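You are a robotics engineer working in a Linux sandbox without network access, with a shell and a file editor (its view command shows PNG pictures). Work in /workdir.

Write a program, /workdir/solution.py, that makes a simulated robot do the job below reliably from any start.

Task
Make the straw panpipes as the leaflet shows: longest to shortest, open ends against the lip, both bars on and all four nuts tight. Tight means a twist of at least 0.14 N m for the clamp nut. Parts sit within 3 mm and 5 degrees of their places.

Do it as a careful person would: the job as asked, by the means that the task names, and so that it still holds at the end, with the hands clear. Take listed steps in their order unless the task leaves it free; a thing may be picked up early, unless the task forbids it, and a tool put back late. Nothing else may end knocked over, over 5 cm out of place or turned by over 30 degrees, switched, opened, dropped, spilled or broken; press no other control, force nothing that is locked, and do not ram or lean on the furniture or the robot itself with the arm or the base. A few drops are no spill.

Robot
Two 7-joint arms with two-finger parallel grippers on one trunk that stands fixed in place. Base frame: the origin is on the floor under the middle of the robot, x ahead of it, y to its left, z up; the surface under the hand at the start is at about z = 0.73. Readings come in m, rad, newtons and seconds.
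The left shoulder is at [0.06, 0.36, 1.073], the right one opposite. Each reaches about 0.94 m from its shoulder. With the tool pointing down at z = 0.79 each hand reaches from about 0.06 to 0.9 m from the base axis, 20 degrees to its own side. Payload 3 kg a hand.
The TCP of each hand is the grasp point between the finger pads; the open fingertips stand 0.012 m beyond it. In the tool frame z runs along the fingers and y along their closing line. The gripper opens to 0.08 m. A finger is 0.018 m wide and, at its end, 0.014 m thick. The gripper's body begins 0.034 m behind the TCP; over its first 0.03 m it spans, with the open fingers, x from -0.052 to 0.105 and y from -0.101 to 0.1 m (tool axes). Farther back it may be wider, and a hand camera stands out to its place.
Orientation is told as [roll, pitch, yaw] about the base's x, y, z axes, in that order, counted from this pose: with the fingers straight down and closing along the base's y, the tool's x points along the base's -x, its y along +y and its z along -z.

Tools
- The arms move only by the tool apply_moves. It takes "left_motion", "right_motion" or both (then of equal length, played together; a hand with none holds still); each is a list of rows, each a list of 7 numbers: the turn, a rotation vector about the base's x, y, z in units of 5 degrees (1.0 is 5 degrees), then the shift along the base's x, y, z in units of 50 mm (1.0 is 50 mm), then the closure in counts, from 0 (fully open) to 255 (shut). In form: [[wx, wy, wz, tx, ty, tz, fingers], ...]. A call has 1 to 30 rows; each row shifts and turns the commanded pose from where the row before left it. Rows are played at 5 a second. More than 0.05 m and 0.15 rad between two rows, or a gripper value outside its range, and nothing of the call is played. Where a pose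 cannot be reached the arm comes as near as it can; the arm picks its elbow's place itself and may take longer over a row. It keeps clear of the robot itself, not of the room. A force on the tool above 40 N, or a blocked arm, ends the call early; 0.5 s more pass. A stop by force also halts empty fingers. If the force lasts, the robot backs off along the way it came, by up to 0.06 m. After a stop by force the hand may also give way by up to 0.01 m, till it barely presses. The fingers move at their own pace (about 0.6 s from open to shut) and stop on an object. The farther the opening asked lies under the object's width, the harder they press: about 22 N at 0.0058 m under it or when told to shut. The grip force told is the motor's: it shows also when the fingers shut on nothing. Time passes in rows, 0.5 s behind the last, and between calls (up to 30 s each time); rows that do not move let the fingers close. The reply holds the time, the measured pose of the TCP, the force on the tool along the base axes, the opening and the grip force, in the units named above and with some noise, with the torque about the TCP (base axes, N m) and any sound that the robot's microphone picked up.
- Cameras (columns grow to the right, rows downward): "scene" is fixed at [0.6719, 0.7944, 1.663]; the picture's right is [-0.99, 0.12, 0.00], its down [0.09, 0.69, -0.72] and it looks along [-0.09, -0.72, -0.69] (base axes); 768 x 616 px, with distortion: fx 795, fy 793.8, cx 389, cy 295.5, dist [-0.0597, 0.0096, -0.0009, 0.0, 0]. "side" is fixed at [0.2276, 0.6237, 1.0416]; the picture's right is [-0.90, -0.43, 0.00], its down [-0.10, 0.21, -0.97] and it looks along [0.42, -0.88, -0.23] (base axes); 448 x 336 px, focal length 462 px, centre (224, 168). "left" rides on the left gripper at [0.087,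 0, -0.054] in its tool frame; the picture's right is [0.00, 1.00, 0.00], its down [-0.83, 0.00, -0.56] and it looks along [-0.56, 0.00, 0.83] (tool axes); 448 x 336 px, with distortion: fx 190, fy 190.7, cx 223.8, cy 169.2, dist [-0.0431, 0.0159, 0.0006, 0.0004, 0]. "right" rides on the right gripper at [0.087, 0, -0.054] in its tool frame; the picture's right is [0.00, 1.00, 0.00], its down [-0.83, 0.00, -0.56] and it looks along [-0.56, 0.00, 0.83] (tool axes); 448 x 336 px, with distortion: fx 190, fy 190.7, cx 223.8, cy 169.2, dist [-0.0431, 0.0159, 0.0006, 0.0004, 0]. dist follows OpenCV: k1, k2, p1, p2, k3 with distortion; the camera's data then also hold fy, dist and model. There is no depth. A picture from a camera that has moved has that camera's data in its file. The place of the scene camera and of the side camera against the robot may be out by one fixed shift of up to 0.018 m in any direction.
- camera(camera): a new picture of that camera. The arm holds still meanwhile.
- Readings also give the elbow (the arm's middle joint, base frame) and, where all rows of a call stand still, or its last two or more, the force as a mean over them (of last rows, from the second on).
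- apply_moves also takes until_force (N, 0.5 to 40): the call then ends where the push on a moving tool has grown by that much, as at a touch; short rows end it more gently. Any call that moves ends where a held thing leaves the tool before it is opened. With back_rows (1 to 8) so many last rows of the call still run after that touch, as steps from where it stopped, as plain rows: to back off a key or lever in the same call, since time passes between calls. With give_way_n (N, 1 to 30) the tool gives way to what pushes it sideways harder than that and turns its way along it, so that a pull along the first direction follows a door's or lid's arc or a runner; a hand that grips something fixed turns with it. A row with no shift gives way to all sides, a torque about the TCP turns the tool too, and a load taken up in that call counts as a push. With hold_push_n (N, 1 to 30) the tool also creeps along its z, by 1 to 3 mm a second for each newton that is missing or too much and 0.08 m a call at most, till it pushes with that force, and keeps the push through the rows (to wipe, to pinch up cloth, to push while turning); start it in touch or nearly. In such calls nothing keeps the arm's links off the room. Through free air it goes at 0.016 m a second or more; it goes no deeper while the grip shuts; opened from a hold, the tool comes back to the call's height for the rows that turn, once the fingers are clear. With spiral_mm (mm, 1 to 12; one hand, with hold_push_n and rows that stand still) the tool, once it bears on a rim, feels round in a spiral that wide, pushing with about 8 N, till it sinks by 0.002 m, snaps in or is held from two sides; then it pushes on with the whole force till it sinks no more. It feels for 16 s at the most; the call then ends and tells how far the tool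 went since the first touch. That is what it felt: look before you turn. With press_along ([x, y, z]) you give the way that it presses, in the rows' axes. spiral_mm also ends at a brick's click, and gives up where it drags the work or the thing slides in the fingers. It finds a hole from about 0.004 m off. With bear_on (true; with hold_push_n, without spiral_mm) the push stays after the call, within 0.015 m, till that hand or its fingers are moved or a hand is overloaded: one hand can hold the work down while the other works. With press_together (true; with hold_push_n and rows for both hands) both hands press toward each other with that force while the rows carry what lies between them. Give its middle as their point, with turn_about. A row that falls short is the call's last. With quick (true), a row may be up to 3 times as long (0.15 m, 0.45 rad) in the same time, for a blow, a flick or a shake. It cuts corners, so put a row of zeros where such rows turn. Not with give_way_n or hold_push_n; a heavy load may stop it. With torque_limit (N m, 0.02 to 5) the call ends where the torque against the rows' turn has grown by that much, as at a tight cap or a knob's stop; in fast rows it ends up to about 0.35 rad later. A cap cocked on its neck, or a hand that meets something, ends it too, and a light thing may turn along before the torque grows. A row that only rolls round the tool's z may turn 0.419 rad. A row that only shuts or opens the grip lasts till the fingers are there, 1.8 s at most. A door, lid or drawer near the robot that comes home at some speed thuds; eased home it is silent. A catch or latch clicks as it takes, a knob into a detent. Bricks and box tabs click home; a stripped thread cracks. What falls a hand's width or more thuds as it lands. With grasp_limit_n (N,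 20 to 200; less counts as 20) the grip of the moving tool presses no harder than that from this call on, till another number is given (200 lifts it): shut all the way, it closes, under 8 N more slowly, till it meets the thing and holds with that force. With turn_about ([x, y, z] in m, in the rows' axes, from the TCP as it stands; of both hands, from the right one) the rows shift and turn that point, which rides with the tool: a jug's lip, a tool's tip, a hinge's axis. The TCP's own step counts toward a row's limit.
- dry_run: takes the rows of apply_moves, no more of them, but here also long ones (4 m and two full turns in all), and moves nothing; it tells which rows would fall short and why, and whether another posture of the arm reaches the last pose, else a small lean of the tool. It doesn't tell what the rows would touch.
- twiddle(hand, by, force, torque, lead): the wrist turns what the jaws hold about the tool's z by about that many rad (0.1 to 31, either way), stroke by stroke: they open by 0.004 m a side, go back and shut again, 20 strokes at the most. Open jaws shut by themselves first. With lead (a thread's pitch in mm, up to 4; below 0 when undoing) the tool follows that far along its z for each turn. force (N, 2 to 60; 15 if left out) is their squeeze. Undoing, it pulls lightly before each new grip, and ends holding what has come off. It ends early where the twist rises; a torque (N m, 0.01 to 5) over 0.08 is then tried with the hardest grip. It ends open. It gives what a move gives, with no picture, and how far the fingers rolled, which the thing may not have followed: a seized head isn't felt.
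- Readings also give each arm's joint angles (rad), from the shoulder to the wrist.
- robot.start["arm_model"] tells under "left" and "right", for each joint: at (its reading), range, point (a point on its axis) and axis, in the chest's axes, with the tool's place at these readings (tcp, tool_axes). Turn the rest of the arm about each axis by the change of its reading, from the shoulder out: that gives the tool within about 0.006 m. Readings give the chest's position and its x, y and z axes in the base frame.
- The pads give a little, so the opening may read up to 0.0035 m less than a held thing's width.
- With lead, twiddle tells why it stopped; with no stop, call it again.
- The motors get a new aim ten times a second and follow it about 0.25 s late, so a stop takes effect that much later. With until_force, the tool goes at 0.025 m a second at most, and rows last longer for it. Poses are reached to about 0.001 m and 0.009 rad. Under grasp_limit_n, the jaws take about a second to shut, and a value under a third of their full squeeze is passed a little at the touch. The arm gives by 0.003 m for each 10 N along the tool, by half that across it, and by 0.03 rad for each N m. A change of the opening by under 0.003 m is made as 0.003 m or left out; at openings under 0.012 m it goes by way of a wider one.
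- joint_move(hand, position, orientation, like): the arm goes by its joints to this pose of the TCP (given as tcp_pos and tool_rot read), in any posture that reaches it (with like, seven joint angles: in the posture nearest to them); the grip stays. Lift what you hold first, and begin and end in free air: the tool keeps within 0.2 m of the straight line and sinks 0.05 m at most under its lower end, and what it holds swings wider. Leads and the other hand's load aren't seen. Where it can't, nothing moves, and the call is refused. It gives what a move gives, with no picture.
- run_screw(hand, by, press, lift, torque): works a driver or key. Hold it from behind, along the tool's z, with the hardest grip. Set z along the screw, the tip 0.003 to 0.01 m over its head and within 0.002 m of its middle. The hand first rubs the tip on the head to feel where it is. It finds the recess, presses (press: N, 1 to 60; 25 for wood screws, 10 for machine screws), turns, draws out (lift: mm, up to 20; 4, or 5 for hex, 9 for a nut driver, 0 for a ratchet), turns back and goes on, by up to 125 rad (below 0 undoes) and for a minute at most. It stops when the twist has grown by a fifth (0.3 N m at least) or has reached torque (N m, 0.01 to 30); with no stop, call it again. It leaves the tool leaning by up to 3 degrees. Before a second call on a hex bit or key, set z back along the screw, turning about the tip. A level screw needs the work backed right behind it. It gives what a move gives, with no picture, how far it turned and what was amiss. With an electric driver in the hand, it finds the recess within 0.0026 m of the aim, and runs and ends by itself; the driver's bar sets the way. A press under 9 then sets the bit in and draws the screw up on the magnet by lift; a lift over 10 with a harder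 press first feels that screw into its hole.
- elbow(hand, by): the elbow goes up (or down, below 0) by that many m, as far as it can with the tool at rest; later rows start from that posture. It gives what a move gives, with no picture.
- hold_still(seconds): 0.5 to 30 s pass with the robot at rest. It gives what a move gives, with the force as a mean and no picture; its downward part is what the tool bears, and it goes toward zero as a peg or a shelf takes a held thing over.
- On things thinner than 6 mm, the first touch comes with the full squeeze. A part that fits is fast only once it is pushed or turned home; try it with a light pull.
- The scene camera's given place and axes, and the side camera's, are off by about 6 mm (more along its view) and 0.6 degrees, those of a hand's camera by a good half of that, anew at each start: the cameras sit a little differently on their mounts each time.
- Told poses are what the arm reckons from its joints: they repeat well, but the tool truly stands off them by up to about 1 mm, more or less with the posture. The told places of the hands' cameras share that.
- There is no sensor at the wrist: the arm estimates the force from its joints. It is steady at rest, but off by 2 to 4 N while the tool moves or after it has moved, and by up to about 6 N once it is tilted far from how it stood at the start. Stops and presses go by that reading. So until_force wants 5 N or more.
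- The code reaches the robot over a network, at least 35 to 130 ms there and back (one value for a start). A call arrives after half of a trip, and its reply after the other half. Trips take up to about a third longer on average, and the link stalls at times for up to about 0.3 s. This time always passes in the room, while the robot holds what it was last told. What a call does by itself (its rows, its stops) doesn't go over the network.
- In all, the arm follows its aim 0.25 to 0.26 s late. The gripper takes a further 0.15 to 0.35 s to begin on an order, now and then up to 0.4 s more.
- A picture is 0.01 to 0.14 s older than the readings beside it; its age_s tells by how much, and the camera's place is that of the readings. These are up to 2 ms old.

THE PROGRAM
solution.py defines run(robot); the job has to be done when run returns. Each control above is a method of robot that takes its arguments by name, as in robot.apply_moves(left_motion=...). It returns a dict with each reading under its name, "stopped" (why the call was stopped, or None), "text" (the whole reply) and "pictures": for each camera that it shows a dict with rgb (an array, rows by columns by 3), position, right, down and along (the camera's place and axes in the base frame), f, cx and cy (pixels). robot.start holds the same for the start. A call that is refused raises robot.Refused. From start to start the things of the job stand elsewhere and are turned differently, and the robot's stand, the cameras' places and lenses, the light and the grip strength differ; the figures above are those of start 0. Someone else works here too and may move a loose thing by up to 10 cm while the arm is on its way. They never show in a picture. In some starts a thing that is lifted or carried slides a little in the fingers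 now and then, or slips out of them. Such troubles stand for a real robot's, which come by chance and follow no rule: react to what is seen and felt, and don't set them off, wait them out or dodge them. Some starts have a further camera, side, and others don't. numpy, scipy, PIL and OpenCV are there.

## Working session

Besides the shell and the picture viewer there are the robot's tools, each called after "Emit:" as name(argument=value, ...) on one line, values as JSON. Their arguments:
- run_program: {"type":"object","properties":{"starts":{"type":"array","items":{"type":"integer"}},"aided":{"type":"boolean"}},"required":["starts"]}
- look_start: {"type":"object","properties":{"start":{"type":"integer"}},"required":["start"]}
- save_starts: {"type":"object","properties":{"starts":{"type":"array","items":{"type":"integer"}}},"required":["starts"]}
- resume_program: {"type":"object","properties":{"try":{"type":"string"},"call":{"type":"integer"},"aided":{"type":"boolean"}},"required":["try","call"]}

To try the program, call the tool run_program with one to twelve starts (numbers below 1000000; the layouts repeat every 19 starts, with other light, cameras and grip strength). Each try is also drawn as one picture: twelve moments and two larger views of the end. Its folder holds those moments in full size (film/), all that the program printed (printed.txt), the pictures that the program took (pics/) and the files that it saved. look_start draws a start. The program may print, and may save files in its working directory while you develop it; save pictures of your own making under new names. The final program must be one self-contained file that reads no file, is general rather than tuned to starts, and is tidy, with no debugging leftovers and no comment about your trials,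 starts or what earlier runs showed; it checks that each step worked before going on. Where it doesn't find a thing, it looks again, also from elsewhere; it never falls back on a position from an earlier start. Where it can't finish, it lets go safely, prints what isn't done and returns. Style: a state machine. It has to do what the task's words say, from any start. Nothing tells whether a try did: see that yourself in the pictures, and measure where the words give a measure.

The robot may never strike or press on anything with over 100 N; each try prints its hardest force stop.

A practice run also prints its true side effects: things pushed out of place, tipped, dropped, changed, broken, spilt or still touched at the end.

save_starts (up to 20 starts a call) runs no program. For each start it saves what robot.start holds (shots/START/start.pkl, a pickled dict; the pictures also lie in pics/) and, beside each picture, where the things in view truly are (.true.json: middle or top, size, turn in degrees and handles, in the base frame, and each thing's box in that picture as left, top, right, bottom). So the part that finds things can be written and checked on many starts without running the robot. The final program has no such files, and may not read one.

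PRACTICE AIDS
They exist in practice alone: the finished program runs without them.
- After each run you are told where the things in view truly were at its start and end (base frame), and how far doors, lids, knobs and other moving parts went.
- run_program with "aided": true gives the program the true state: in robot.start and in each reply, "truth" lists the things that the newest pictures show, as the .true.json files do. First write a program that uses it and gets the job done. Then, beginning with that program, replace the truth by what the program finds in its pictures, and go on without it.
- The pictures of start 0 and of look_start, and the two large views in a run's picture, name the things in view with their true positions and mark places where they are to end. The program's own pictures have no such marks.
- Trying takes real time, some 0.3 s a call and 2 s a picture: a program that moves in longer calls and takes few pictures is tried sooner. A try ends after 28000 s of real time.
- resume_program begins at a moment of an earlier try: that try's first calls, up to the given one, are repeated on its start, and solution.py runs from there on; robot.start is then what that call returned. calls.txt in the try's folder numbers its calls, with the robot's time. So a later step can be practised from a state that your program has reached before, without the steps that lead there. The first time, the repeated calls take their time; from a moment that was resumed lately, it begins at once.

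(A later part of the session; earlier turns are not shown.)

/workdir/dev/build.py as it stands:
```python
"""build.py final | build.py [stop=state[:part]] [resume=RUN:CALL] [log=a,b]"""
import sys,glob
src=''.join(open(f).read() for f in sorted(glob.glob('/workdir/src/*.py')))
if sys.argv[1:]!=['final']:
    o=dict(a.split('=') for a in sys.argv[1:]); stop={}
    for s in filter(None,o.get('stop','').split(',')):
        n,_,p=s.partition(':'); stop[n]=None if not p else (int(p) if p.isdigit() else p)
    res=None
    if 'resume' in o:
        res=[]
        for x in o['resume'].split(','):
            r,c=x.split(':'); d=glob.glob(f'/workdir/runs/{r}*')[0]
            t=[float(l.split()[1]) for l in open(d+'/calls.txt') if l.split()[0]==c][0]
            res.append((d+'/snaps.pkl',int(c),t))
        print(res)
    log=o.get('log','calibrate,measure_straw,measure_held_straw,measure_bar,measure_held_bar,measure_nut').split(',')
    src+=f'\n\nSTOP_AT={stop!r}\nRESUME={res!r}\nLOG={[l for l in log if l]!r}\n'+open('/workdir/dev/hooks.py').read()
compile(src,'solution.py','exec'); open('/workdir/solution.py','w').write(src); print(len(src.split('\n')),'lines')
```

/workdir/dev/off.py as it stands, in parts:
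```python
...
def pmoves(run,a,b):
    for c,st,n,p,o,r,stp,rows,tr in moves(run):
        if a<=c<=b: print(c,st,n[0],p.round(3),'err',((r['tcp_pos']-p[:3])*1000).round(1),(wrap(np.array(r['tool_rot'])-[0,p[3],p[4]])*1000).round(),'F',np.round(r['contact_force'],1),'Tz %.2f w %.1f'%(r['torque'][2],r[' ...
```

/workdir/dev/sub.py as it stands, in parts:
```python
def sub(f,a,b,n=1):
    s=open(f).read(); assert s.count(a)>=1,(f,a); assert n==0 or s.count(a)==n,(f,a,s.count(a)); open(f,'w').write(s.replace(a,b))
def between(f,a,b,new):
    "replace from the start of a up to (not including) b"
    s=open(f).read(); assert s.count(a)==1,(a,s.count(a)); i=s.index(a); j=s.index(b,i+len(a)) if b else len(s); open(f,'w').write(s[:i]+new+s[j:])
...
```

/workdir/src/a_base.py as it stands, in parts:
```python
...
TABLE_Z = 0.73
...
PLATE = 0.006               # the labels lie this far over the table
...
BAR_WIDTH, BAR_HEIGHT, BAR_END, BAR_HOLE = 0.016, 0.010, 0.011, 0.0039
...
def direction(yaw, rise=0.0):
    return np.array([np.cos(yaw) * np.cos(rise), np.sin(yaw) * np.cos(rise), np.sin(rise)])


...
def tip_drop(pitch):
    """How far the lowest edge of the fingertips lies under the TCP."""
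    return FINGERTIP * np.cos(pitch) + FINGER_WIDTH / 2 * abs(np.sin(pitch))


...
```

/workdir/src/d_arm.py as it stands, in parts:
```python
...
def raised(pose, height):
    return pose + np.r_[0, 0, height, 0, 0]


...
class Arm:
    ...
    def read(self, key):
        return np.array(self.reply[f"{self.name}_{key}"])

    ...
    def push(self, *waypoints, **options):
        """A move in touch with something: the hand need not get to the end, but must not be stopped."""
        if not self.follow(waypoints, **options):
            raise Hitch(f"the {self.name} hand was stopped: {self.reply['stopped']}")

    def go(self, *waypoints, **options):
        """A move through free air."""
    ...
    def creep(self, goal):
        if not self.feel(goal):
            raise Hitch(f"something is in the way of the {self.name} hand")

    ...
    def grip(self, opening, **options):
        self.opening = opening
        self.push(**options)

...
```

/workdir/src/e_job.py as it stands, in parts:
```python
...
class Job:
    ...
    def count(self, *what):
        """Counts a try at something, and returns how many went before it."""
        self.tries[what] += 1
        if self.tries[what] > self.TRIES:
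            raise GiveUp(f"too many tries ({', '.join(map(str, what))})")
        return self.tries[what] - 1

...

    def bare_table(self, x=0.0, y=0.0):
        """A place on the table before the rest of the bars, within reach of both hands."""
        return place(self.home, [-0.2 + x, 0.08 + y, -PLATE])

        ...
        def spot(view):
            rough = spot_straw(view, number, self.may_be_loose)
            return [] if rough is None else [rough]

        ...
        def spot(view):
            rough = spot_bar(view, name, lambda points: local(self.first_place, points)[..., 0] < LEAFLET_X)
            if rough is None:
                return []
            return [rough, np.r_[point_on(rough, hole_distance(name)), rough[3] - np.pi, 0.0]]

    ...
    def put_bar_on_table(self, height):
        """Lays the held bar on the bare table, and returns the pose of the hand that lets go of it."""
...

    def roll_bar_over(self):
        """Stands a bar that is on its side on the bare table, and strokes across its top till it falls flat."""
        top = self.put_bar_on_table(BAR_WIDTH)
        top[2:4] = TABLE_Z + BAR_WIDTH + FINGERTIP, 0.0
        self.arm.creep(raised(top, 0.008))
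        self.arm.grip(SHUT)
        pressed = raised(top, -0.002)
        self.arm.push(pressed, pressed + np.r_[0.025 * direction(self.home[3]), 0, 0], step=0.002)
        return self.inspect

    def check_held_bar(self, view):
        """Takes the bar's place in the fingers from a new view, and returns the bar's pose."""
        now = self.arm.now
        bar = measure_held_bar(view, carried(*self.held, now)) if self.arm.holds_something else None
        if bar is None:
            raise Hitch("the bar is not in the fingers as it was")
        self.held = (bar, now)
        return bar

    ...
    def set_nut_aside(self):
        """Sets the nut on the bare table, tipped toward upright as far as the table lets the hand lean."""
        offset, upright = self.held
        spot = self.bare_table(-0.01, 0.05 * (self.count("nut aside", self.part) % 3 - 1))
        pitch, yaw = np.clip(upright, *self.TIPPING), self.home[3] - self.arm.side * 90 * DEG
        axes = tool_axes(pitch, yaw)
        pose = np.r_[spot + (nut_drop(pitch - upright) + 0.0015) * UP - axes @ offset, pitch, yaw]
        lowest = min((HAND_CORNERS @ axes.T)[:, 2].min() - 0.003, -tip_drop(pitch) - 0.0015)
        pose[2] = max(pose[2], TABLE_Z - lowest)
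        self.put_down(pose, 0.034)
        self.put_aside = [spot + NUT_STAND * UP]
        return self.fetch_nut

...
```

Emit:
resume_program(try="027_start12", call=491, aided=true)

```text
start 12: the program ran to its end; ended at 827 s after 54 calls; force stops 0; side effects: none; picture: runs/029_start12/film.png
truly, at the start (base frame, m): panpipe frame middle [0.724, -0.17, 0.752], turned -90.0 degrees; long straw pipe middle [0.656, -0.427, 0.75], turned -90.0 degrees; long straw pipe middle [0.643, 0.171, 0.75], turned -90.0 degrees; long straw pipe middle [0.633, -0.553, 0.75], turned -90.0 degrees; long straw pipe middle [0.628, 0.255, 0.75], turned -90.0 degrees; long straw pipe middle [0.619, 0.087, 0.75], turned -90.0 degrees; long straw pipe middle [0.612, -0.469, 0.749], turned -90.0 degrees; long straw pipe middle [0.604, 0.045, 0.75], turned -90.0 degrees; short straw pipe middle [0.6, 0.213, 0.75], turned -90.0 degrees; short straw pipe middle [0.595, -0.511, 0.75], turned -90.0 degrees; short straw pipe middle [0.589, 0.129, 0.75], turned -90.0 degrees; short straw pipe middle [0.587, -0.385, 0.75], turned -90.0 degrees; clamp bar middle [0.533, -0.17, 0.748], turned -90.0 degrees; clamp bar middle [0.577, -0.17, 0.748], turned -90.0 degrees; clamp nut middle [0.837, 0.08, 0.74], turned -82.0 degrees; clamp nut middle [0.781, -0.386, 0.743], turned 12.0 degrees
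truly, at the end (base frame, m): panpipe frame middle [0.681, -0.168, 0.752], turned -90.0 degrees; long straw pipe middle [0.715, -0.048, 0.748], turned -90.0 degrees; long straw pipe middle [0.703, -0.072, 0.748], turned -90.0 degrees; long straw pipe middle [0.692, -0.096, 0.748], turned -90.0 degrees; long straw pipe middle [0.688, -0.12, 0.748], turned -90.0 degrees; long straw pipe middle [0.679, -0.144, 0.748], turned -90.0 degrees; long straw pipe middle [0.671, -0.168, 0.748], turned -90.0 degrees; long straw pipe middle [0.664, -0.193, 0.748], turned 90.0 degrees; short straw pipe middle [0.662, -0.216, 0.748], turned -90.0 degrees; short straw pipe middle [0.654, -0.24, 0.748], turned -90.0 degrees; short straw pipe middle [0.649, -0.264, 0.748], turned -90.0 degrees; short straw pipe middle [0.647, -0.288, 0.748], turned -90.0 degrees; clamp bar middle [0.62, -0.169, 0.759], turned -90.0 degrees; clamp bar middle [0.714, -0.168, 0.759], turned -108.0 degrees; clamp nut middle [0.619, -0.021, 0.777], turned -54.0 degrees; clamp nut middle [0.781, -0.386, 0.743], turned 12.0 degrees
Not done: the front left nut, the rear right nut, the front right nut.
calls 545 t 826.5 cpu 5
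```

Emit:
resume_program(try="027_start10", call=541, aided=true)

```text
start 10: the program ran to its end; ended at 937 s after 44 calls; force stops 0; side effects: none; picture: runs/030_start10/film.png
truly, at the start (base frame, m): panpipe frame middle [0.773, -0.22, 0.752], turned -90.0 degrees; long straw pipe middle [0.71, -0.506, 0.75], turned -90.0 degrees; long straw pipe middle [0.694, 0.121, 0.75], turned -90.0 degrees; long straw pipe middle [0.686, -0.631, 0.75], turned -90.0 degrees; long straw pipe middle [0.678, 0.205, 0.75], turned -90.0 degrees; long straw pipe middle [0.669, 0.037, 0.75], turned -90.0 degrees; long straw pipe middle [0.666, -0.547, 0.749], turned -90.0 degrees; long straw pipe middle [0.654, -0.005, 0.75], turned -90.0 degrees; short straw pipe middle [0.651, 0.163, 0.75], turned -90.0 degrees; short straw pipe middle [0.648, -0.589, 0.75], turned -90.0 degrees; short straw pipe middle [0.64, 0.079, 0.75], turned -90.0 degrees; short straw pipe middle [0.641, -0.463, 0.75], turned -90.0 degrees; clamp bar middle [0.592, -0.224, 0.748], turned -91.0 degrees; clamp bar middle [0.636, -0.224, 0.748], turned -91.0 degrees; clamp nut middle [0.789, 0.051, 0.743], turned 61.0 degrees; clamp nut middle [0.852, -0.494, 0.743], turned -90.0 degrees
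truly, at the end (base frame, m): panpipe frame middle [0.732, -0.218, 0.752], turned -90.0 degrees; long straw pipe middle [0.766, -0.099, 0.748], turned -90.0 degrees; long straw pipe middle [0.755, -0.122, 0.748], turned -90.0 degrees; long straw pipe middle [0.744, -0.146, 0.748], turned -90.0 degrees; long straw pipe middle [0.739, -0.171, 0.748], turned -90.0 degrees; long straw pipe middle [0.729, -0.195, 0.748], turned -90.0 degrees; long straw pipe middle [0.721, -0.218, 0.748], turned -91.0 degrees; long straw pipe middle [0.714, -0.243, 0.748], turned -90.0 degrees; short straw pipe middle [0.71, -0.266, 0.748], turned -90.0 degrees; short straw pipe middle [0.704, -0.29, 0.748], turned -90.0 degrees; short straw pipe middle [0.7, -0.315, 0.748], turned -90.0 degrees; short straw pipe middle [0.697, -0.339, 0.748], turned -90.0 degrees; clamp bar middle [0.671, -0.219, 0.759], turned -90.0 degrees; clamp bar middle [0.765, -0.219, 0.759], turned -109.0 degrees; clamp nut middle [0.815, -0.071, 0.771], turned 18.0 degrees; clamp nut middle [0.852, -0.494, 0.743], turned -90.0 degrees
Not done: the front left nut, the rear right nut, the front right nut.
calls 585 t 936.7 cpu 5
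```

Emit:
resume_program(try="027_start7", call=418, aided=true)

```text
start 7: the program ran to its end; ended at 822 s after 117 calls; force stops 0; side effects: none; picture: runs/031_start7/film.png
truly, at the start (base frame, m): panpipe frame middle [0.724, -0.32, 0.752], turned -90.0 degrees; long straw pipe middle [0.653, -0.583, 0.75], turned -89.0 degrees; long straw pipe middle [0.643, 0.021, 0.75], turned -90.0 degrees; long straw pipe middle [0.632, -0.709, 0.75], turned -89.0 degrees; long straw pipe middle [0.628, 0.105, 0.75], turned -90.0 degrees; long straw pipe middle [0.619, -0.063, 0.75], turned -90.0 degrees; long straw pipe middle [0.61, -0.625, 0.749], turned -89.0 degrees; long straw pipe middle [0.604, -0.105, 0.75], turned -90.0 degrees; short straw pipe middle [0.6, 0.063, 0.75], turned -90.0 degrees; short straw pipe middle [0.593, -0.668, 0.75], turned -89.0 degrees; short straw pipe middle [0.59, -0.021, 0.75], turned -90.0 degrees; short straw pipe middle [0.584, -0.542, 0.75], turned -89.0 degrees; clamp bar middle [0.543, -0.319, 0.748], turned -90.0 degrees; clamp bar middle [0.587, -0.319, 0.748], turned -90.0 degrees; clamp nut middle [0.809, -0.064, 0.743], turned 77.0 degrees; clamp nut middle [0.806, -0.537, 0.743], turned 40.0 degrees
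truly, at the end (base frame, m): panpipe frame middle [0.683, -0.32, 0.752], turned -90.0 degrees; long straw pipe middle [0.716, -0.199, 0.748], turned -90.0 degrees; long straw pipe middle [0.704, -0.224, 0.748], turned -90.0 degrees; long straw pipe middle [0.693, -0.248, 0.748], turned -90.0 degrees; long straw pipe middle [0.688, -0.272, 0.748], turned -90.0 degrees; long straw pipe middle [0.68, -0.296, 0.748], turned -90.0 degrees; long straw pipe middle [0.672, -0.32, 0.748], turned -90.0 degrees; long straw pipe middle [0.665, -0.343, 0.748], turned -90.0 degrees; short straw pipe middle [0.661, -0.367, 0.748], turned -90.0 degrees; short straw pipe middle [0.655, -0.391, 0.748], turned -90.0 degrees; short straw pipe middle [0.651, -0.416, 0.748], turned -90.0 degrees; short straw pipe middle [0.648, -0.439, 0.748], turned -90.0 degrees; clamp bar middle [0.622, -0.32, 0.759], turned 90.0 degrees; clamp bar middle [0.421, -0.285, 0.738], turned -92.0 degrees; clamp nut middle [0.809, -0.064, 0.743], turned 77.0 degrees; clamp nut middle [0.806, -0.537, 0.743], turned 40.0 degrees
Giving up: too many tries (bar, black).
Not done: the black bar, the rear left nut, the front left nut, the rear right nut, the front right nut.
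calls 535 t 822.3 cpu 19
```

```bash
cd /workdir; for r in 029 030 031; do cut -c1-170 runs/${r}_*/log.txt; echo; done
```

```text
[492 t=726] fetch_nut 1 right [591.0, -169.8, 736.1, 2.7]
     499 measure_nut [837.0, 79.6, 740.0, -406.6, 1517.3]
[504 t=753] set_nut_aside 1 left 
[507 t=761] fetch_nut 1 left [591.0, -169.8, 736.1, 2.7]
     515 measure_nut [382.1, -132.5, 739.0, -1570.8, 0.0]
[521 t=784] set_nut_aside 1 left 
[524 t=792] fetch_nut 1 left [591.0, -169.8, 736.1, 2.7]
     532 measure_nut [380.7, -98.8, 738.5, 44.7, 23.8]
[538 t=816] start_nut 1 left 
     540 measure_held_nut [-0.1, -0.0, -0.0]
[545 t=826] run_nut_down 1 left 
Not done: the front left nut, the rear right nut, the front right nut.
calls 545 t 826.5 cpu 5

[542 t=846] fetch_nut 1 right [640.8, -217.3, 736.0, -3.5]
     549 measure_nut [891.3, 109.8, 740.0, 0.0, 1221.7]
[554 t=873] set_nut_aside 1 left 
set_nut_aside: the left hand does not get to [ 0.432 -0.197  0.82 ]
[557 t=878] recover 1 left 
   STOP 560 stopped in row 16 (left hand): the force on the tool changed by as much as was asked; the commanded pose now l
[562 t=893] inspect 1 left 
[565 t=902] fetch_nut 1 right [640.8, -217.2, 736.0, -2.5]
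     573 measure_nut [835.0, -606.2, 744.9, 31.3, 51.2]
[578 t=926] start_nut 1 right 
     580 measure_held_nut [-1.9, 0.0, -0.4]
[585 t=937] run_nut_down 1 right 
Not done: the front left nut, the rear right nut, the front right nut.
calls 585 t 936.7 cpu 5

[419 t=620] fetch_bar black right [592.0, -320.3, 735.9, 4.3]
     425 measure_bar [389.4, -453.1, 745.3, 1604.7, -6.8]
[430 t=638] roll_bar_over black right 
[436 t=650] inspect black right 
[439 t=655] fetch_bar black right [591.7, -320.3, 735.9, 4.1]
     445 measure_bar [415.5, -441.4, 745.0, 1549.1, -0.5]
[450 t=673] roll_bar_over black right 
[456 t=686] inspect black right 
[459 t=691] fetch_bar black right [591.8, -320.1, 735.9, 4.3]
     465 measure_bar [416.8, -440.9, 745.5, 1572.5, -0.4]
[470 t=708] roll_bar_over black right 
[476 t=721] inspect black right 
[479 t=726] fetch_bar black right [591.7, -320.0, 735.9, 4.5]
     485 measure_bar [416.6, -439.7, 745.4, 1553.7, -3.2]
[490 t=744] roll_bar_over black right 
[496 t=757] inspect black right 
[499 t=762] fetch_bar black right [591.9, -320.1, 735.9, 4.7]
     505 measure_bar [415.7, -440.5, 744.4, 1555.2, -3.7]
[510 t=780] roll_bar_over black right 
[516 t=793] inspect black right 
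[519 t=797] fetch_bar black right [591.9, -320.2, 735.9, 3.9]
     525 measure_bar [415.6, -439.9, 745.0, 1539.0, -3.5]
   STOP 530 stopped in row 4 (right hand): the held thing left the tool; the commanded pose is now the measured one
fetch_bar: the right hand was stopped: stopped in row 4 (right hand): the held thing left the tool; the commanded pose is now the measured one
[530 t=814] recover black right 
[532 t=817] inspect black right 
[534 t=820] fetch_bar black right [591.7, -320.4, 735.9, 4.6]
Giving up: too many tries (bar, black).
[534 t=820] recover black right 
Not done: the black bar, the rear left nut, the front left nut, the rear right nut, the front right nut.
calls 535 t 822.3 cpu 19
```

```bash
cd /workdir; cat dev/off.py | head -70; python3 - <<'E'
exec(open('/workdir/dev/off.py').read())
pmoves('030_start10',549,562)
pmoves('031_start7',425,437)
E
```

```text
import pickle,glob,numpy as np,cv2,sys,time
for f in sorted(glob.glob('/workdir/src/[a-c]_*.py')): exec(open(f).read())
np.set_printoptions(precision=4,suppress=True,linewidth=170)
C1=np.load('/workdir/dev/c1.npy')
def load(run,name,corr=C1[:6]):
    P=pickle.load(open(glob.glob(f'/workdir/runs/{run}*/{name}')[0],'rb'))
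    if isinstance(P,tuple): P=P[0]
    return [View(p,st[h+'_tcp_pos'],st[h+'_grip_width'],corr,0.65) for h,p,st in P]
def gam(m,g=0.7): return (255*(np.clip(m,0,255)/255.)**g).astype(np.uint8)
def save(m,n='/tmp/m.png'): cv2.imwrite(n,np.ascontiguousarray(m[...,::-1]) if m.ndim==3 else m)
def tile(ims,n):
    ims=list(ims)
    while len(ims)%n: ims.append(ims[0]*0)
    return np.vstack([np.hstack(ims[i:i+n]) for i in range(0,len(ims),n)])
PAL={'red':(255,0,0),'orange':(255,140,0),'yellow':(255,255,0),'green':(0,255,0),'blue':(0,120,255),'purple':(170,0,255),'pink':(255,150,200)}
def likes(v):
    m=np.zeros_like(v.rgb)
    for c in COLOURS: m+=v.likeness(c)[...,None]*PAL[c]
    m[v.free<0.5]=gam(v.rgb)[v.free<0.5]*0.7+30
    return np.clip(m,0,255).astype(np.uint8)
def startview(n,h):
    s=pickle.load(open(f'/workdir/shots/{n}/start.pkl','rb'))
    return View(s['pictures'][h],s[h+'_tcp_pos'],0.08,np.zeros(6),0.6)
def views(run):
    d=glob.glob(f'/workdir/runs/{run}*')[0]
    R=pickle.load(open(d+'/views.pkl','rb'))
    F=sorted((f for f in glob.glob(d+'/pics/*.png') if '/000_' not in f),key=lambda f:int(f.split('/')[-1].split('_')[0]))
    out={}
    for i,r in enumerate(R):
        out[r[0]]=(r,F[len(F)-len(R)+i] if len(F)>=len(R) else None)
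    class L:
        keys=list(out)
        def info(s,n): return out[n][0][1],out[n][0][8],out[n][0][9]
        def sel(s,state,part=None): return [n for n in out if out[n][0][8]==state and (part is None or out[n][0][9]==part)]
        def __getitem__(s,n):
            r,f=out[n]; p=dict(r[2])
            p['rgb']=cv2.imdecode(p.pop('png'),1) if 'png' in p else cv2.imread(f)[...,::-1]
            v=View(p,*r[3:7]); v.frame,v.state,v.part,v.truth,v.torque,v.force=r[7:13]; v.n=n; v.arm=r[1]; v.opening=r[4]
            return v
    return L()
def show(v,pts=None,f=2,col=(0,255,255),label=True):
    m=cv2.resize(gam(v.rgb),None,fx=f,fy=f,interpolation=cv2.INTER_CUBIC)
    if pts is not None:
        for p in v.project(np.reshape(pts,(-1,3))): cv2.circle(m,(int(round((p[0]+.5)*f-.5)),int(round((p[1]+.5)*f-.5))),1,col,-1)
    if label and hasattr(v,'n'): cv2.putText(m,f'{v.n} {v.state} {v.part}',(5,m.shape[0]-6),0,0.5,(255,255,0),1)
    return m
import os
if os.path.exists('/tmp/m.png'): os.remove('/tmp/m.png')
def crop(v,p,pts=None,r=30,f=5):
    c=v.project(p).round().astype(int); m=show(v,pts,f,label=False); m=np.pad(m,((r*f,r*f),(r*f,r*f),(0,0)))
    return m[c[1]*f:(c[1]+2*r)*f,c[0]*f:(c[0]+2*r)*f]
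def moves(run): return pickle.load(open(glob.glob(f'/workdir/runs/{run}*/moves.pkl')[0],'rb'))
def pmoves(run,a,b):
    for c,st,n,p,o,r,stp,rows,tr in moves(run):
        if a<=c<=b: print(c,st,n[0],p.round(3),'err',((r['tcp_pos']-p[:3])*1000).round(1),(wrap(np.array(r['tool_rot'])-[0,p[3],p[4]])*1000).round(),'F',np.round(r['contact_force'],1),'Tz %.2f w %.1f'%(r['torque'][2],r['grip_width']*1000),'STOP' if stp else '')
550 fetch_nut l [ 0.886  0.11   0.82   0.611 -3.142] err [ 0.8  0.1 -0.2] [-2.  2. -2.] F [-2.7  0.  -1.1] Tz -0.14 w 33.9 
551 fetch_nut l [ 0.886  0.11   0.763  0.611 -3.142] err [ 0.8  0.4 -0.2] [-2.  2.  0.] F [-1.1 -1.1  0.6] Tz -0.03 w 33.9 
552 fetch_nut l [ 0.886  0.11   0.748  0.611 -3.142] err [-0.3 -0.7 -0.3] [-2.  2.  0.] F [-2.5 -0.1 -0.1] Tz -0.04 w 33.9 
553 fetch_nut l [ 0.885  0.109  0.748  0.611 -3.141] err [-0.1 -0.1  0. ] [-2.  2.  0.] F [-2.6 -0.1  0. ] Tz -0.04 w 19.5 
554 fetch_nut l [ 0.885  0.109  0.82   0.611 -3.141] err [0.  0.6 0.4] [-2. -1. -1.] F [-2.7 -0.2 -1.2] Tz -0.26 w 19.5 
555 set_nut_aside l [ 0.432 -0.197  0.82   0.838 -1.57 ] err [ 0.6 24.5 -0.1] [0. 0. 4.] F [-1.7  1.4 -1.4] Tz -0.36 w 19.5 
556 set_nut_aside l [ 0.432 -0.197  0.82   0.838 -1.57 ] err [ 0.7 24.5 -0.2] [0. 0. 4.] F [-1.9  1.1 -1.2] Tz -0.48 w 19.5 
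557 set_nut_aside l [ 0.432 -0.197  0.82   0.838 -1.57 ] err [ 0.8 24.5  0. ] [0. 0. 4.] F [-1.9  1.1 -1.1] Tz -0.48 w 19.5 
558 recover l [ 0.443 -0.096  0.82   0.     1.222] err [1.8 0.6 0.1] [2. 0. 2.] F [0.  1.1 0.4] Tz -0.28 w 19.5 
559 recover l [ 0.442 -0.14   0.82   0.     1.222] err [ 0.8 -0.6 -0.1] [ 2.  2. -0.] F [-1.5  2.1  0.4] Tz -0.22 w 19.5 
560 recover l [ 0.442 -0.14   0.747  0.     1.222] err [2.2 0.2 3.5] [ 2.  2. -0.] F [-0.3  1.3  0.7] Tz -0.08 w 19.5 STOP
561 recover l [ 0.444 -0.14   0.751  0.002  1.222] err [ 0.  -0.1  0. ] [ 2.  0. -0.] F [-0.4  1.   0.2] Tz -0.08 w 34.5 
562 recover l [ 0.444 -0.14   0.82   0.002  1.222] err [-0.2 -0.3 -0.7] [ 2.  0. -2.] F [-1.2  0.8 -0.4] Tz -0.19 w 34.5 
426 fetch_bar r [ 0.387 -0.385  0.82   0.007  1.605] err [-0.6  0.6  0.2] [-2. -2.  1.] F [-0.8 -0.6  1.1] Tz -0.16 w 29.4 
427 fetch_bar r [ 0.387 -0.385  0.764  0.007  1.605] err [-0.6  0.2 -0.3] [-2. -2.  1.] F [-0.7  0.   1.1] Tz 0.08 w 29.4 
428 fetch_bar r [ 0.387 -0.385  0.749  0.007  1.605] err [0.  0.1 0.2] [-2. -2.  1.] F [-0.4  0.3  0.8] Tz 0.02 w 29.4 
429 fetch_bar r [ 0.387 -0.385  0.749  0.007  1.606] err [0. 0. 0.] [-2. -3.  0.] F [-0.4  0.4  0.8] Tz 0.02 w 9.3 
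430 fetch_bar r [ 0.387 -0.385  0.82   0.007  1.606] err [-0.5  0.2  0.1] [-2. -2.  1.] F [-1.2  0.3  0.4] Tz -0.30 w 9.3 
431 roll_bar_over r [ 0.393 -0.372  0.82   0.     1.571] err [-0.5 -0.2 -0.2] [-5. -3.  1.] F [-0.8 -0.8 -0.7] Tz -0.10 w 9.3 
432 roll_bar_over r [ 0.393 -0.372  0.751  0.     1.571] err [-0.   0.4  0.5] [ 0. -4.  2.] F [-1.6  0.3  1.6] Tz 0.11 w 9.3 
433 roll_bar_over r [ 0.393 -0.372  0.751  0.     1.572] err [-0.2 -0.2 -0.5] [ 0. -4.  1.] F [-0.7 -0.7  1.4] Tz 0.09 w 26.3 
434 roll_bar_over r [ 0.393 -0.372  0.766  0.     1.571] err [ 0.1 -0.1  0.1] [ 0. -4.  2.] F [-0.6 -0.7  0.5] Tz -0.17 w 26.3 
435 roll_bar_over r [ 0.393 -0.372  0.766  0.     1.572] err [ 0. -0.  0.] [ 0. -4.  1.] F [-0.7 -0.8  0.5] Tz -0.18 w 0.0 
436 roll_bar_over r [ 0.418 -0.372  0.756  0.     1.571] err [-1.3 -0.3  2.1] [ 2.  0. -2.] F [-4.4  0.   8.5] Tz -0.11 w 0.0 
437 inspect r [ 0.418 -0.372  0.82   0.     1.571] err [-0.  -0.3  0.2] [ 2. -2. -0.] F [-0.5 -0.4  0.3] Tz -0.17 w 0.0 
```

```bash
cd /workdir; python3 - <<'E'
exec(open('/workdir/dev/sub.py').read())
between(E,'''    def roll_bar_over(self):''','''    def check_held_bar''','''    def roll_bar_over(self):
        """Stands a bar that is on its side on the bare table, and tips it flat with the pad of one finger."""
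        pose = self.put_bar_on_table(BAR_WIDTH)
        pose[2] = TABLE_Z + 0.011 + tip_drop(pose[3])
        self.arm.grip(0.06)
        across = np.r_[direction(pose[4] - np.pi / 2), 0, 0]
        self.arm.creep(pose + 0.0235 * across)
        self.arm.push(raised(pose, 0.004) + 0.033 * across, raised(pose, 0.004) + 0.042 * across, step=0.003)
        return self.inspect

''')
sub(E,'''        spot = self.bare_table(-0.01, 0.05 * (self.count("nut aside", self.part) % 3 - 1))
''','''        spot = self.bare_table(-0.01)
        spot[1] = 0.05 * self.arm.side * (self.count("nut aside", self.part) % 3)
''')
sub(E,'''    def bare_table(self, x=0.0, y=0.0):''','''    def bare_table(self, x=0.0):''')
sub(E,'''[-0.2 + x, 0.08 + y, -PLATE]''','''[-0.2 + x, 0.08, -PLATE]''')
E
cat dev/sub.py; grep -n "def roll_bar_over" -A 14 src/e_job.py; python3 dev/build.py resume=027_start10:541,027_start7:418 stop=run_nut_down log=measure_nut,measure_held_nut,measure_bar,measure_held_bar
```

```text
def sub(f,a,b,n=1):
    s=open(f).read(); assert s.count(a)>=1,(f,a); assert n==0 or s.count(a)==n,(f,a,s.count(a)); open(f,'w').write(s.replace(a,b))
def between(f,a,b,new):
    "replace from the start of a up to (not including) b"
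    s=open(f).read(); assert s.count(a)==1,(a,s.count(a)); i=s.index(a); j=s.index(b,i+len(a)) if b else len(s); open(f,'w').write(s[:i]+new+s[j:])
A,B,D,E=['/workdir/src/'+x for x in ('a_base.py','b_parts.py','d_arm.py','e_job.py')]
501:    def roll_bar_over(self):
502-        """Stands a bar that is on its side on the bare table, and tips it flat with the pad of one finger."""
503-        pose = self.put_bar_on_table(BAR_WIDTH)
504-        pose[2] = TABLE_Z + 0.011 + tip_drop(pose[3])
505-        self.arm.grip(0.06)
506-        across = np.r_[direction(pose[4] - np.pi / 2), 0, 0]
507-        self.arm.creep(pose + 0.0235 * across)
508-        self.arm.push(raised(pose, 0.004) + 0.033 * across, raised(pose, 0.004) + 0.042 * across, step=0.003)
509-        return self.inspect
510-
511-    def check_held_bar(self, view):
512-        """Takes the bar's place in the fingers from a new view, and returns the bar's pose."""
513-        now = self.arm.now
514-        bar = measure_held_bar(view, carried(*self.held, now)) if self.arm.holds_something else None
515-        if bar is None:
[('/workdir/runs/027_start10/snaps.pkl', 541, 844.9), ('/workdir/runs/027_start7/snaps.pkl', 418, 618.5)]
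1793 lines
```

Emit:
resume_program(try="027_start7", call=418, aided=true)

```text
start 7: the program ran to its end; ended at 822 s after 122 calls; force stops 0; side effects: none; picture: runs/032_start7/film.png
truly, at the start (base frame, m): panpipe frame middle [0.724, -0.32, 0.752], turned -90.0 degrees; long straw pipe middle [0.653, -0.583, 0.75], turned -89.0 degrees; long straw pipe middle [0.643, 0.021, 0.75], turned -90.0 degrees; long straw pipe middle [0.632, -0.709, 0.75], turned -89.0 degrees; long straw pipe middle [0.628, 0.105, 0.75], turned -90.0 degrees; long straw pipe middle [0.619, -0.063, 0.75], turned -90.0 degrees; long straw pipe middle [0.61, -0.625, 0.749], turned -89.0 degrees; long straw pipe middle [0.604, -0.105, 0.75], turned -90.0 degrees; short straw pipe middle [0.6, 0.063, 0.75], turned -90.0 degrees; short straw pipe middle [0.593, -0.668, 0.75], turned -89.0 degrees; short straw pipe middle [0.59, -0.021, 0.75], turned -90.0 degrees; short straw pipe middle [0.584, -0.542, 0.75], turned -89.0 degrees; clamp bar middle [0.543, -0.319, 0.748], turned -90.0 degrees; clamp bar middle [0.587, -0.319, 0.748], turned -90.0 degrees; clamp nut middle [0.809, -0.064, 0.743], turned 77.0 degrees; clamp nut middle [0.806, -0.537, 0.743], turned 40.0 degrees
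truly, at the end (base frame, m): panpipe frame middle [0.683, -0.32, 0.752], turned -90.0 degrees; long straw pipe middle [0.716, -0.199, 0.748], turned -90.0 degrees; long straw pipe middle [0.704, -0.224, 0.748], turned -90.0 degrees; long straw pipe middle [0.693, -0.248, 0.748], turned -90.0 degrees; long straw pipe middle [0.688, -0.272, 0.748], turned -90.0 degrees; long straw pipe middle [0.68, -0.296, 0.748], turned -90.0 degrees; long straw pipe middle [0.672, -0.32, 0.748], turned -90.0 degrees; long straw pipe middle [0.665, -0.343, 0.748], turned -90.0 degrees; short straw pipe middle [0.661, -0.367, 0.748], turned -90.0 degrees; short straw pipe middle [0.655, -0.391, 0.748], turned -90.0 degrees; short straw pipe middle [0.651, -0.416, 0.748], turned -90.0 degrees; short straw pipe middle [0.648, -0.439, 0.748], turned -90.0 degrees; clamp bar middle [0.622, -0.32, 0.759], turned 90.0 degrees; clamp bar middle [0.405, -0.284, 0.738], turned -87.0 degrees; clamp nut middle [0.809, -0.064, 0.743], turned 77.0 degrees; clamp nut middle [0.806, -0.537, 0.743], turned 40.0 degrees
Giving up: too many tries (bar, black).
Not done: the black bar, the rear left nut, the front left nut, the rear right nut, the front right nut.
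calls 540 t 822.0 cpu 19
```

```bash
cd /workdir; cut -c1-170 runs/032_*/log.txt
```

```text
[419 t=620] fetch_bar black right [592.0, -320.3, 735.9, 4.3]
     425 measure_bar [389.4, -453.0, 745.1, 1606.6, -2.3]
[430 t=637] roll_bar_over black right 
[436 t=648] inspect black right 
[439 t=652] fetch_bar black right [591.8, -320.3, 735.9, 4.8]
     445 measure_bar [414.8, -439.6, 744.9, 1632.9, -4.0]
[450 t=670] roll_bar_over black right 
[456 t=681] inspect black right 
[459 t=686] fetch_bar black right [592.0, -320.2, 735.9, 4.0]
     465 measure_bar [414.1, -440.1, 745.2, 1631.1, -6.9]
[470 t=703] roll_bar_over black right 
[476 t=714] inspect black right 
[479 t=718] fetch_bar black right [591.9, -320.3, 735.9, 4.7]
     485 measure_bar [414.7, -440.0, 745.7, 1636.6, -3.2]
[490 t=736] roll_bar_over black right 
[496 t=747] inspect black right 
[499 t=752] fetch_bar black right [591.7, -320.1, 735.9, 3.9]
     505 measure_bar [414.0, -440.3, 746.3, 1625.5, -7.3]
[510 t=771] roll_bar_over black right 
[516 t=781] inspect black right 
[519 t=786] fetch_bar black right [591.6, -320.3, 735.9, 4.1]
     525 measure_bar [413.8, -439.9, 745.0, 1623.2, -2.0]
[530 t=804] roll_bar_over black right 
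[536 t=815] inspect black right 
[539 t=819] fetch_bar black right [591.8, -320.2, 735.9, 4.3]
Giving up: too many tries (bar, black).
[539 t=819] recover black right 
Not done: the black bar, the rear left nut, the front left nut, the rear right nut, the front right nut.
calls 540 t 822.0 cpu 19
```

```bash
cd /workdir; python3 - <<'E'
exec(open('/workdir/dev/sub.py').read())
between(E,'''    def roll_bar_over(self):''','''    def check_held_bar''','''    def roll_bar_over(self):
        """Stands a bar that is on its side on the bare table, and drags its top edge over with one fingertip."""
        pose = self.put_bar_on_table(BAR_WIDTH)
        across = np.r_[direction(pose[4] - np.pi / 2), 0, 0]
        pose[2] = TABLE_Z + BAR_WIDTH + tip_drop(pose[3])
        edge = pose - (self.arm.read("grip_width") / 2 - BAR_HEIGHT / 2 + 0.003) * across
        self.arm.go(raised(pose, 0.003), raised(edge, 0.003), step=0.005)
        self.arm.push(raised(edge, -0.0015), raised(edge, -0.0015) + 0.006 * across,
                      raised(edge, -0.004) + 0.012 * across, step=0.001)
        return self.inspect

''')
E
python3 dev/build.py resume=027_start10:541,027_start7:418 stop=run_nut_down log=measure_nut,measure_held_nut,measure_bar,measure_held_bar
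```

```text
[('/workdir/runs/027_start10/snaps.pkl', 541, 844.9), ('/workdir/runs/027_start7/snaps.pkl', 418, 618.5)]
1794 lines
```

Emit:
resume_program(try="027_start7", call=418, aided=true)

```text
start 7: the program ran to its end; ended at 713 s after 58 calls; force stops 0; side effects: none; picture: runs/033_start7/film.png
truly, at the start (base frame, m): panpipe frame middle [0.724, -0.32, 0.752], turned -90.0 degrees; long straw pipe middle [0.653, -0.583, 0.75], turned -89.0 degrees; long straw pipe middle [0.643, 0.021, 0.75], turned -90.0 degrees; long straw pipe middle [0.632, -0.709, 0.75], turned -89.0 degrees; long straw pipe middle [0.628, 0.105, 0.75], turned -90.0 degrees; long straw pipe middle [0.619, -0.063, 0.75], turned -90.0 degrees; long straw pipe middle [0.61, -0.625, 0.749], turned -89.0 degrees; long straw pipe middle [0.604, -0.105, 0.75], turned -90.0 degrees; short straw pipe middle [0.6, 0.063, 0.75], turned -90.0 degrees; short straw pipe middle [0.593, -0.668, 0.75], turned -89.0 degrees; short straw pipe middle [0.59, -0.021, 0.75], turned -90.0 degrees; short straw pipe middle [0.584, -0.542, 0.75], turned -89.0 degrees; clamp bar middle [0.543, -0.319, 0.748], turned -90.0 degrees; clamp bar middle [0.587, -0.319, 0.748], turned -90.0 degrees; clamp nut middle [0.809, -0.064, 0.743], turned 77.0 degrees; clamp nut middle [0.806, -0.537, 0.743], turned 40.0 degrees
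truly, at the end (base frame, m): panpipe frame middle [0.683, -0.32, 0.752], turned -90.0 degrees; long straw pipe middle [0.716, -0.199, 0.748], turned -90.0 degrees; long straw pipe middle [0.704, -0.224, 0.748], turned -90.0 degrees; long straw pipe middle [0.694, -0.248, 0.748], turned -90.0 degrees; long straw pipe middle [0.689, -0.272, 0.748], turned -90.0 degrees; long straw pipe middle [0.68, -0.296, 0.748], turned -90.0 degrees; long straw pipe middle [0.672, -0.32, 0.748], turned -90.0 degrees; long straw pipe middle [0.665, -0.343, 0.748], turned -90.0 degrees; short straw pipe middle [0.662, -0.367, 0.748], turned -90.0 degrees; short straw pipe middle [0.656, -0.391, 0.748], turned -90.0 degrees; short straw pipe middle [0.651, -0.416, 0.748], turned -90.0 degrees; short straw pipe middle [0.648, -0.439, 0.748], turned -90.0 degrees; clamp bar middle [0.622, -0.32, 0.759], turned 90.0 degrees; clamp bar middle [0.717, -0.32, 0.759], turned -108.0 degrees; clamp nut middle [0.809, -0.064, 0.743], turned 77.0 degrees; clamp nut middle [0.806, -0.537, 0.743], turned 40.0 degrees
Not done: the rear left nut, the front left nut, the rear right nut, the front right nut.
calls 476 t 712.9 cpu 10
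```

```bash
cd /workdir; cut -c1-170 runs/033_*/log.txt | head -40
```

```text
[419 t=620] fetch_bar black right [592.0, -320.3, 735.9, 4.3]
     425 measure_bar [389.4, -452.9, 745.0, 1606.6, -2.3]
[430 t=638] roll_bar_over black right 
[435 t=649] inspect black right 
[438 t=654] fetch_bar black right [591.7, -320.5, 735.9, 4.0]
     444 measure_bar [395.5, -441.0, 739.9, 1537.4, -4.0]
[449 t=673] lay_bar black right 
     451 measure_held_bar [678.5, -467.1, 814.1, 1250.4, -0.5]
     454 measure_held_bar [668.1, -468.0, 765.6, 1252.6, 8.9]
[455 t=682] inspect black right 
[458 t=686] fetch_nut 0 right [591.8, -320.3, 735.9, 4.2]
     464 measure_nut [793.8, -21.3, 744.8, -17.6, 41.3]
[469 t=703] start_nut 0 right 
     471 measure_held_nut [0.3, 0.0, 0.0]
[476 t=713] run_nut_down 0 right 
Not done: the rear left nut, the front left nut, the rear right nut, the front right nut.
calls 476 t 712.9 cpu 10
```

```bash
cd /workdir; python3 dev/build.py log=calibrate,measure_straw,measure_held_straw,measure_bar,measure_held_bar,measure_nut,measure_held_nut; nproc
```

```text
1794 lines
2
```

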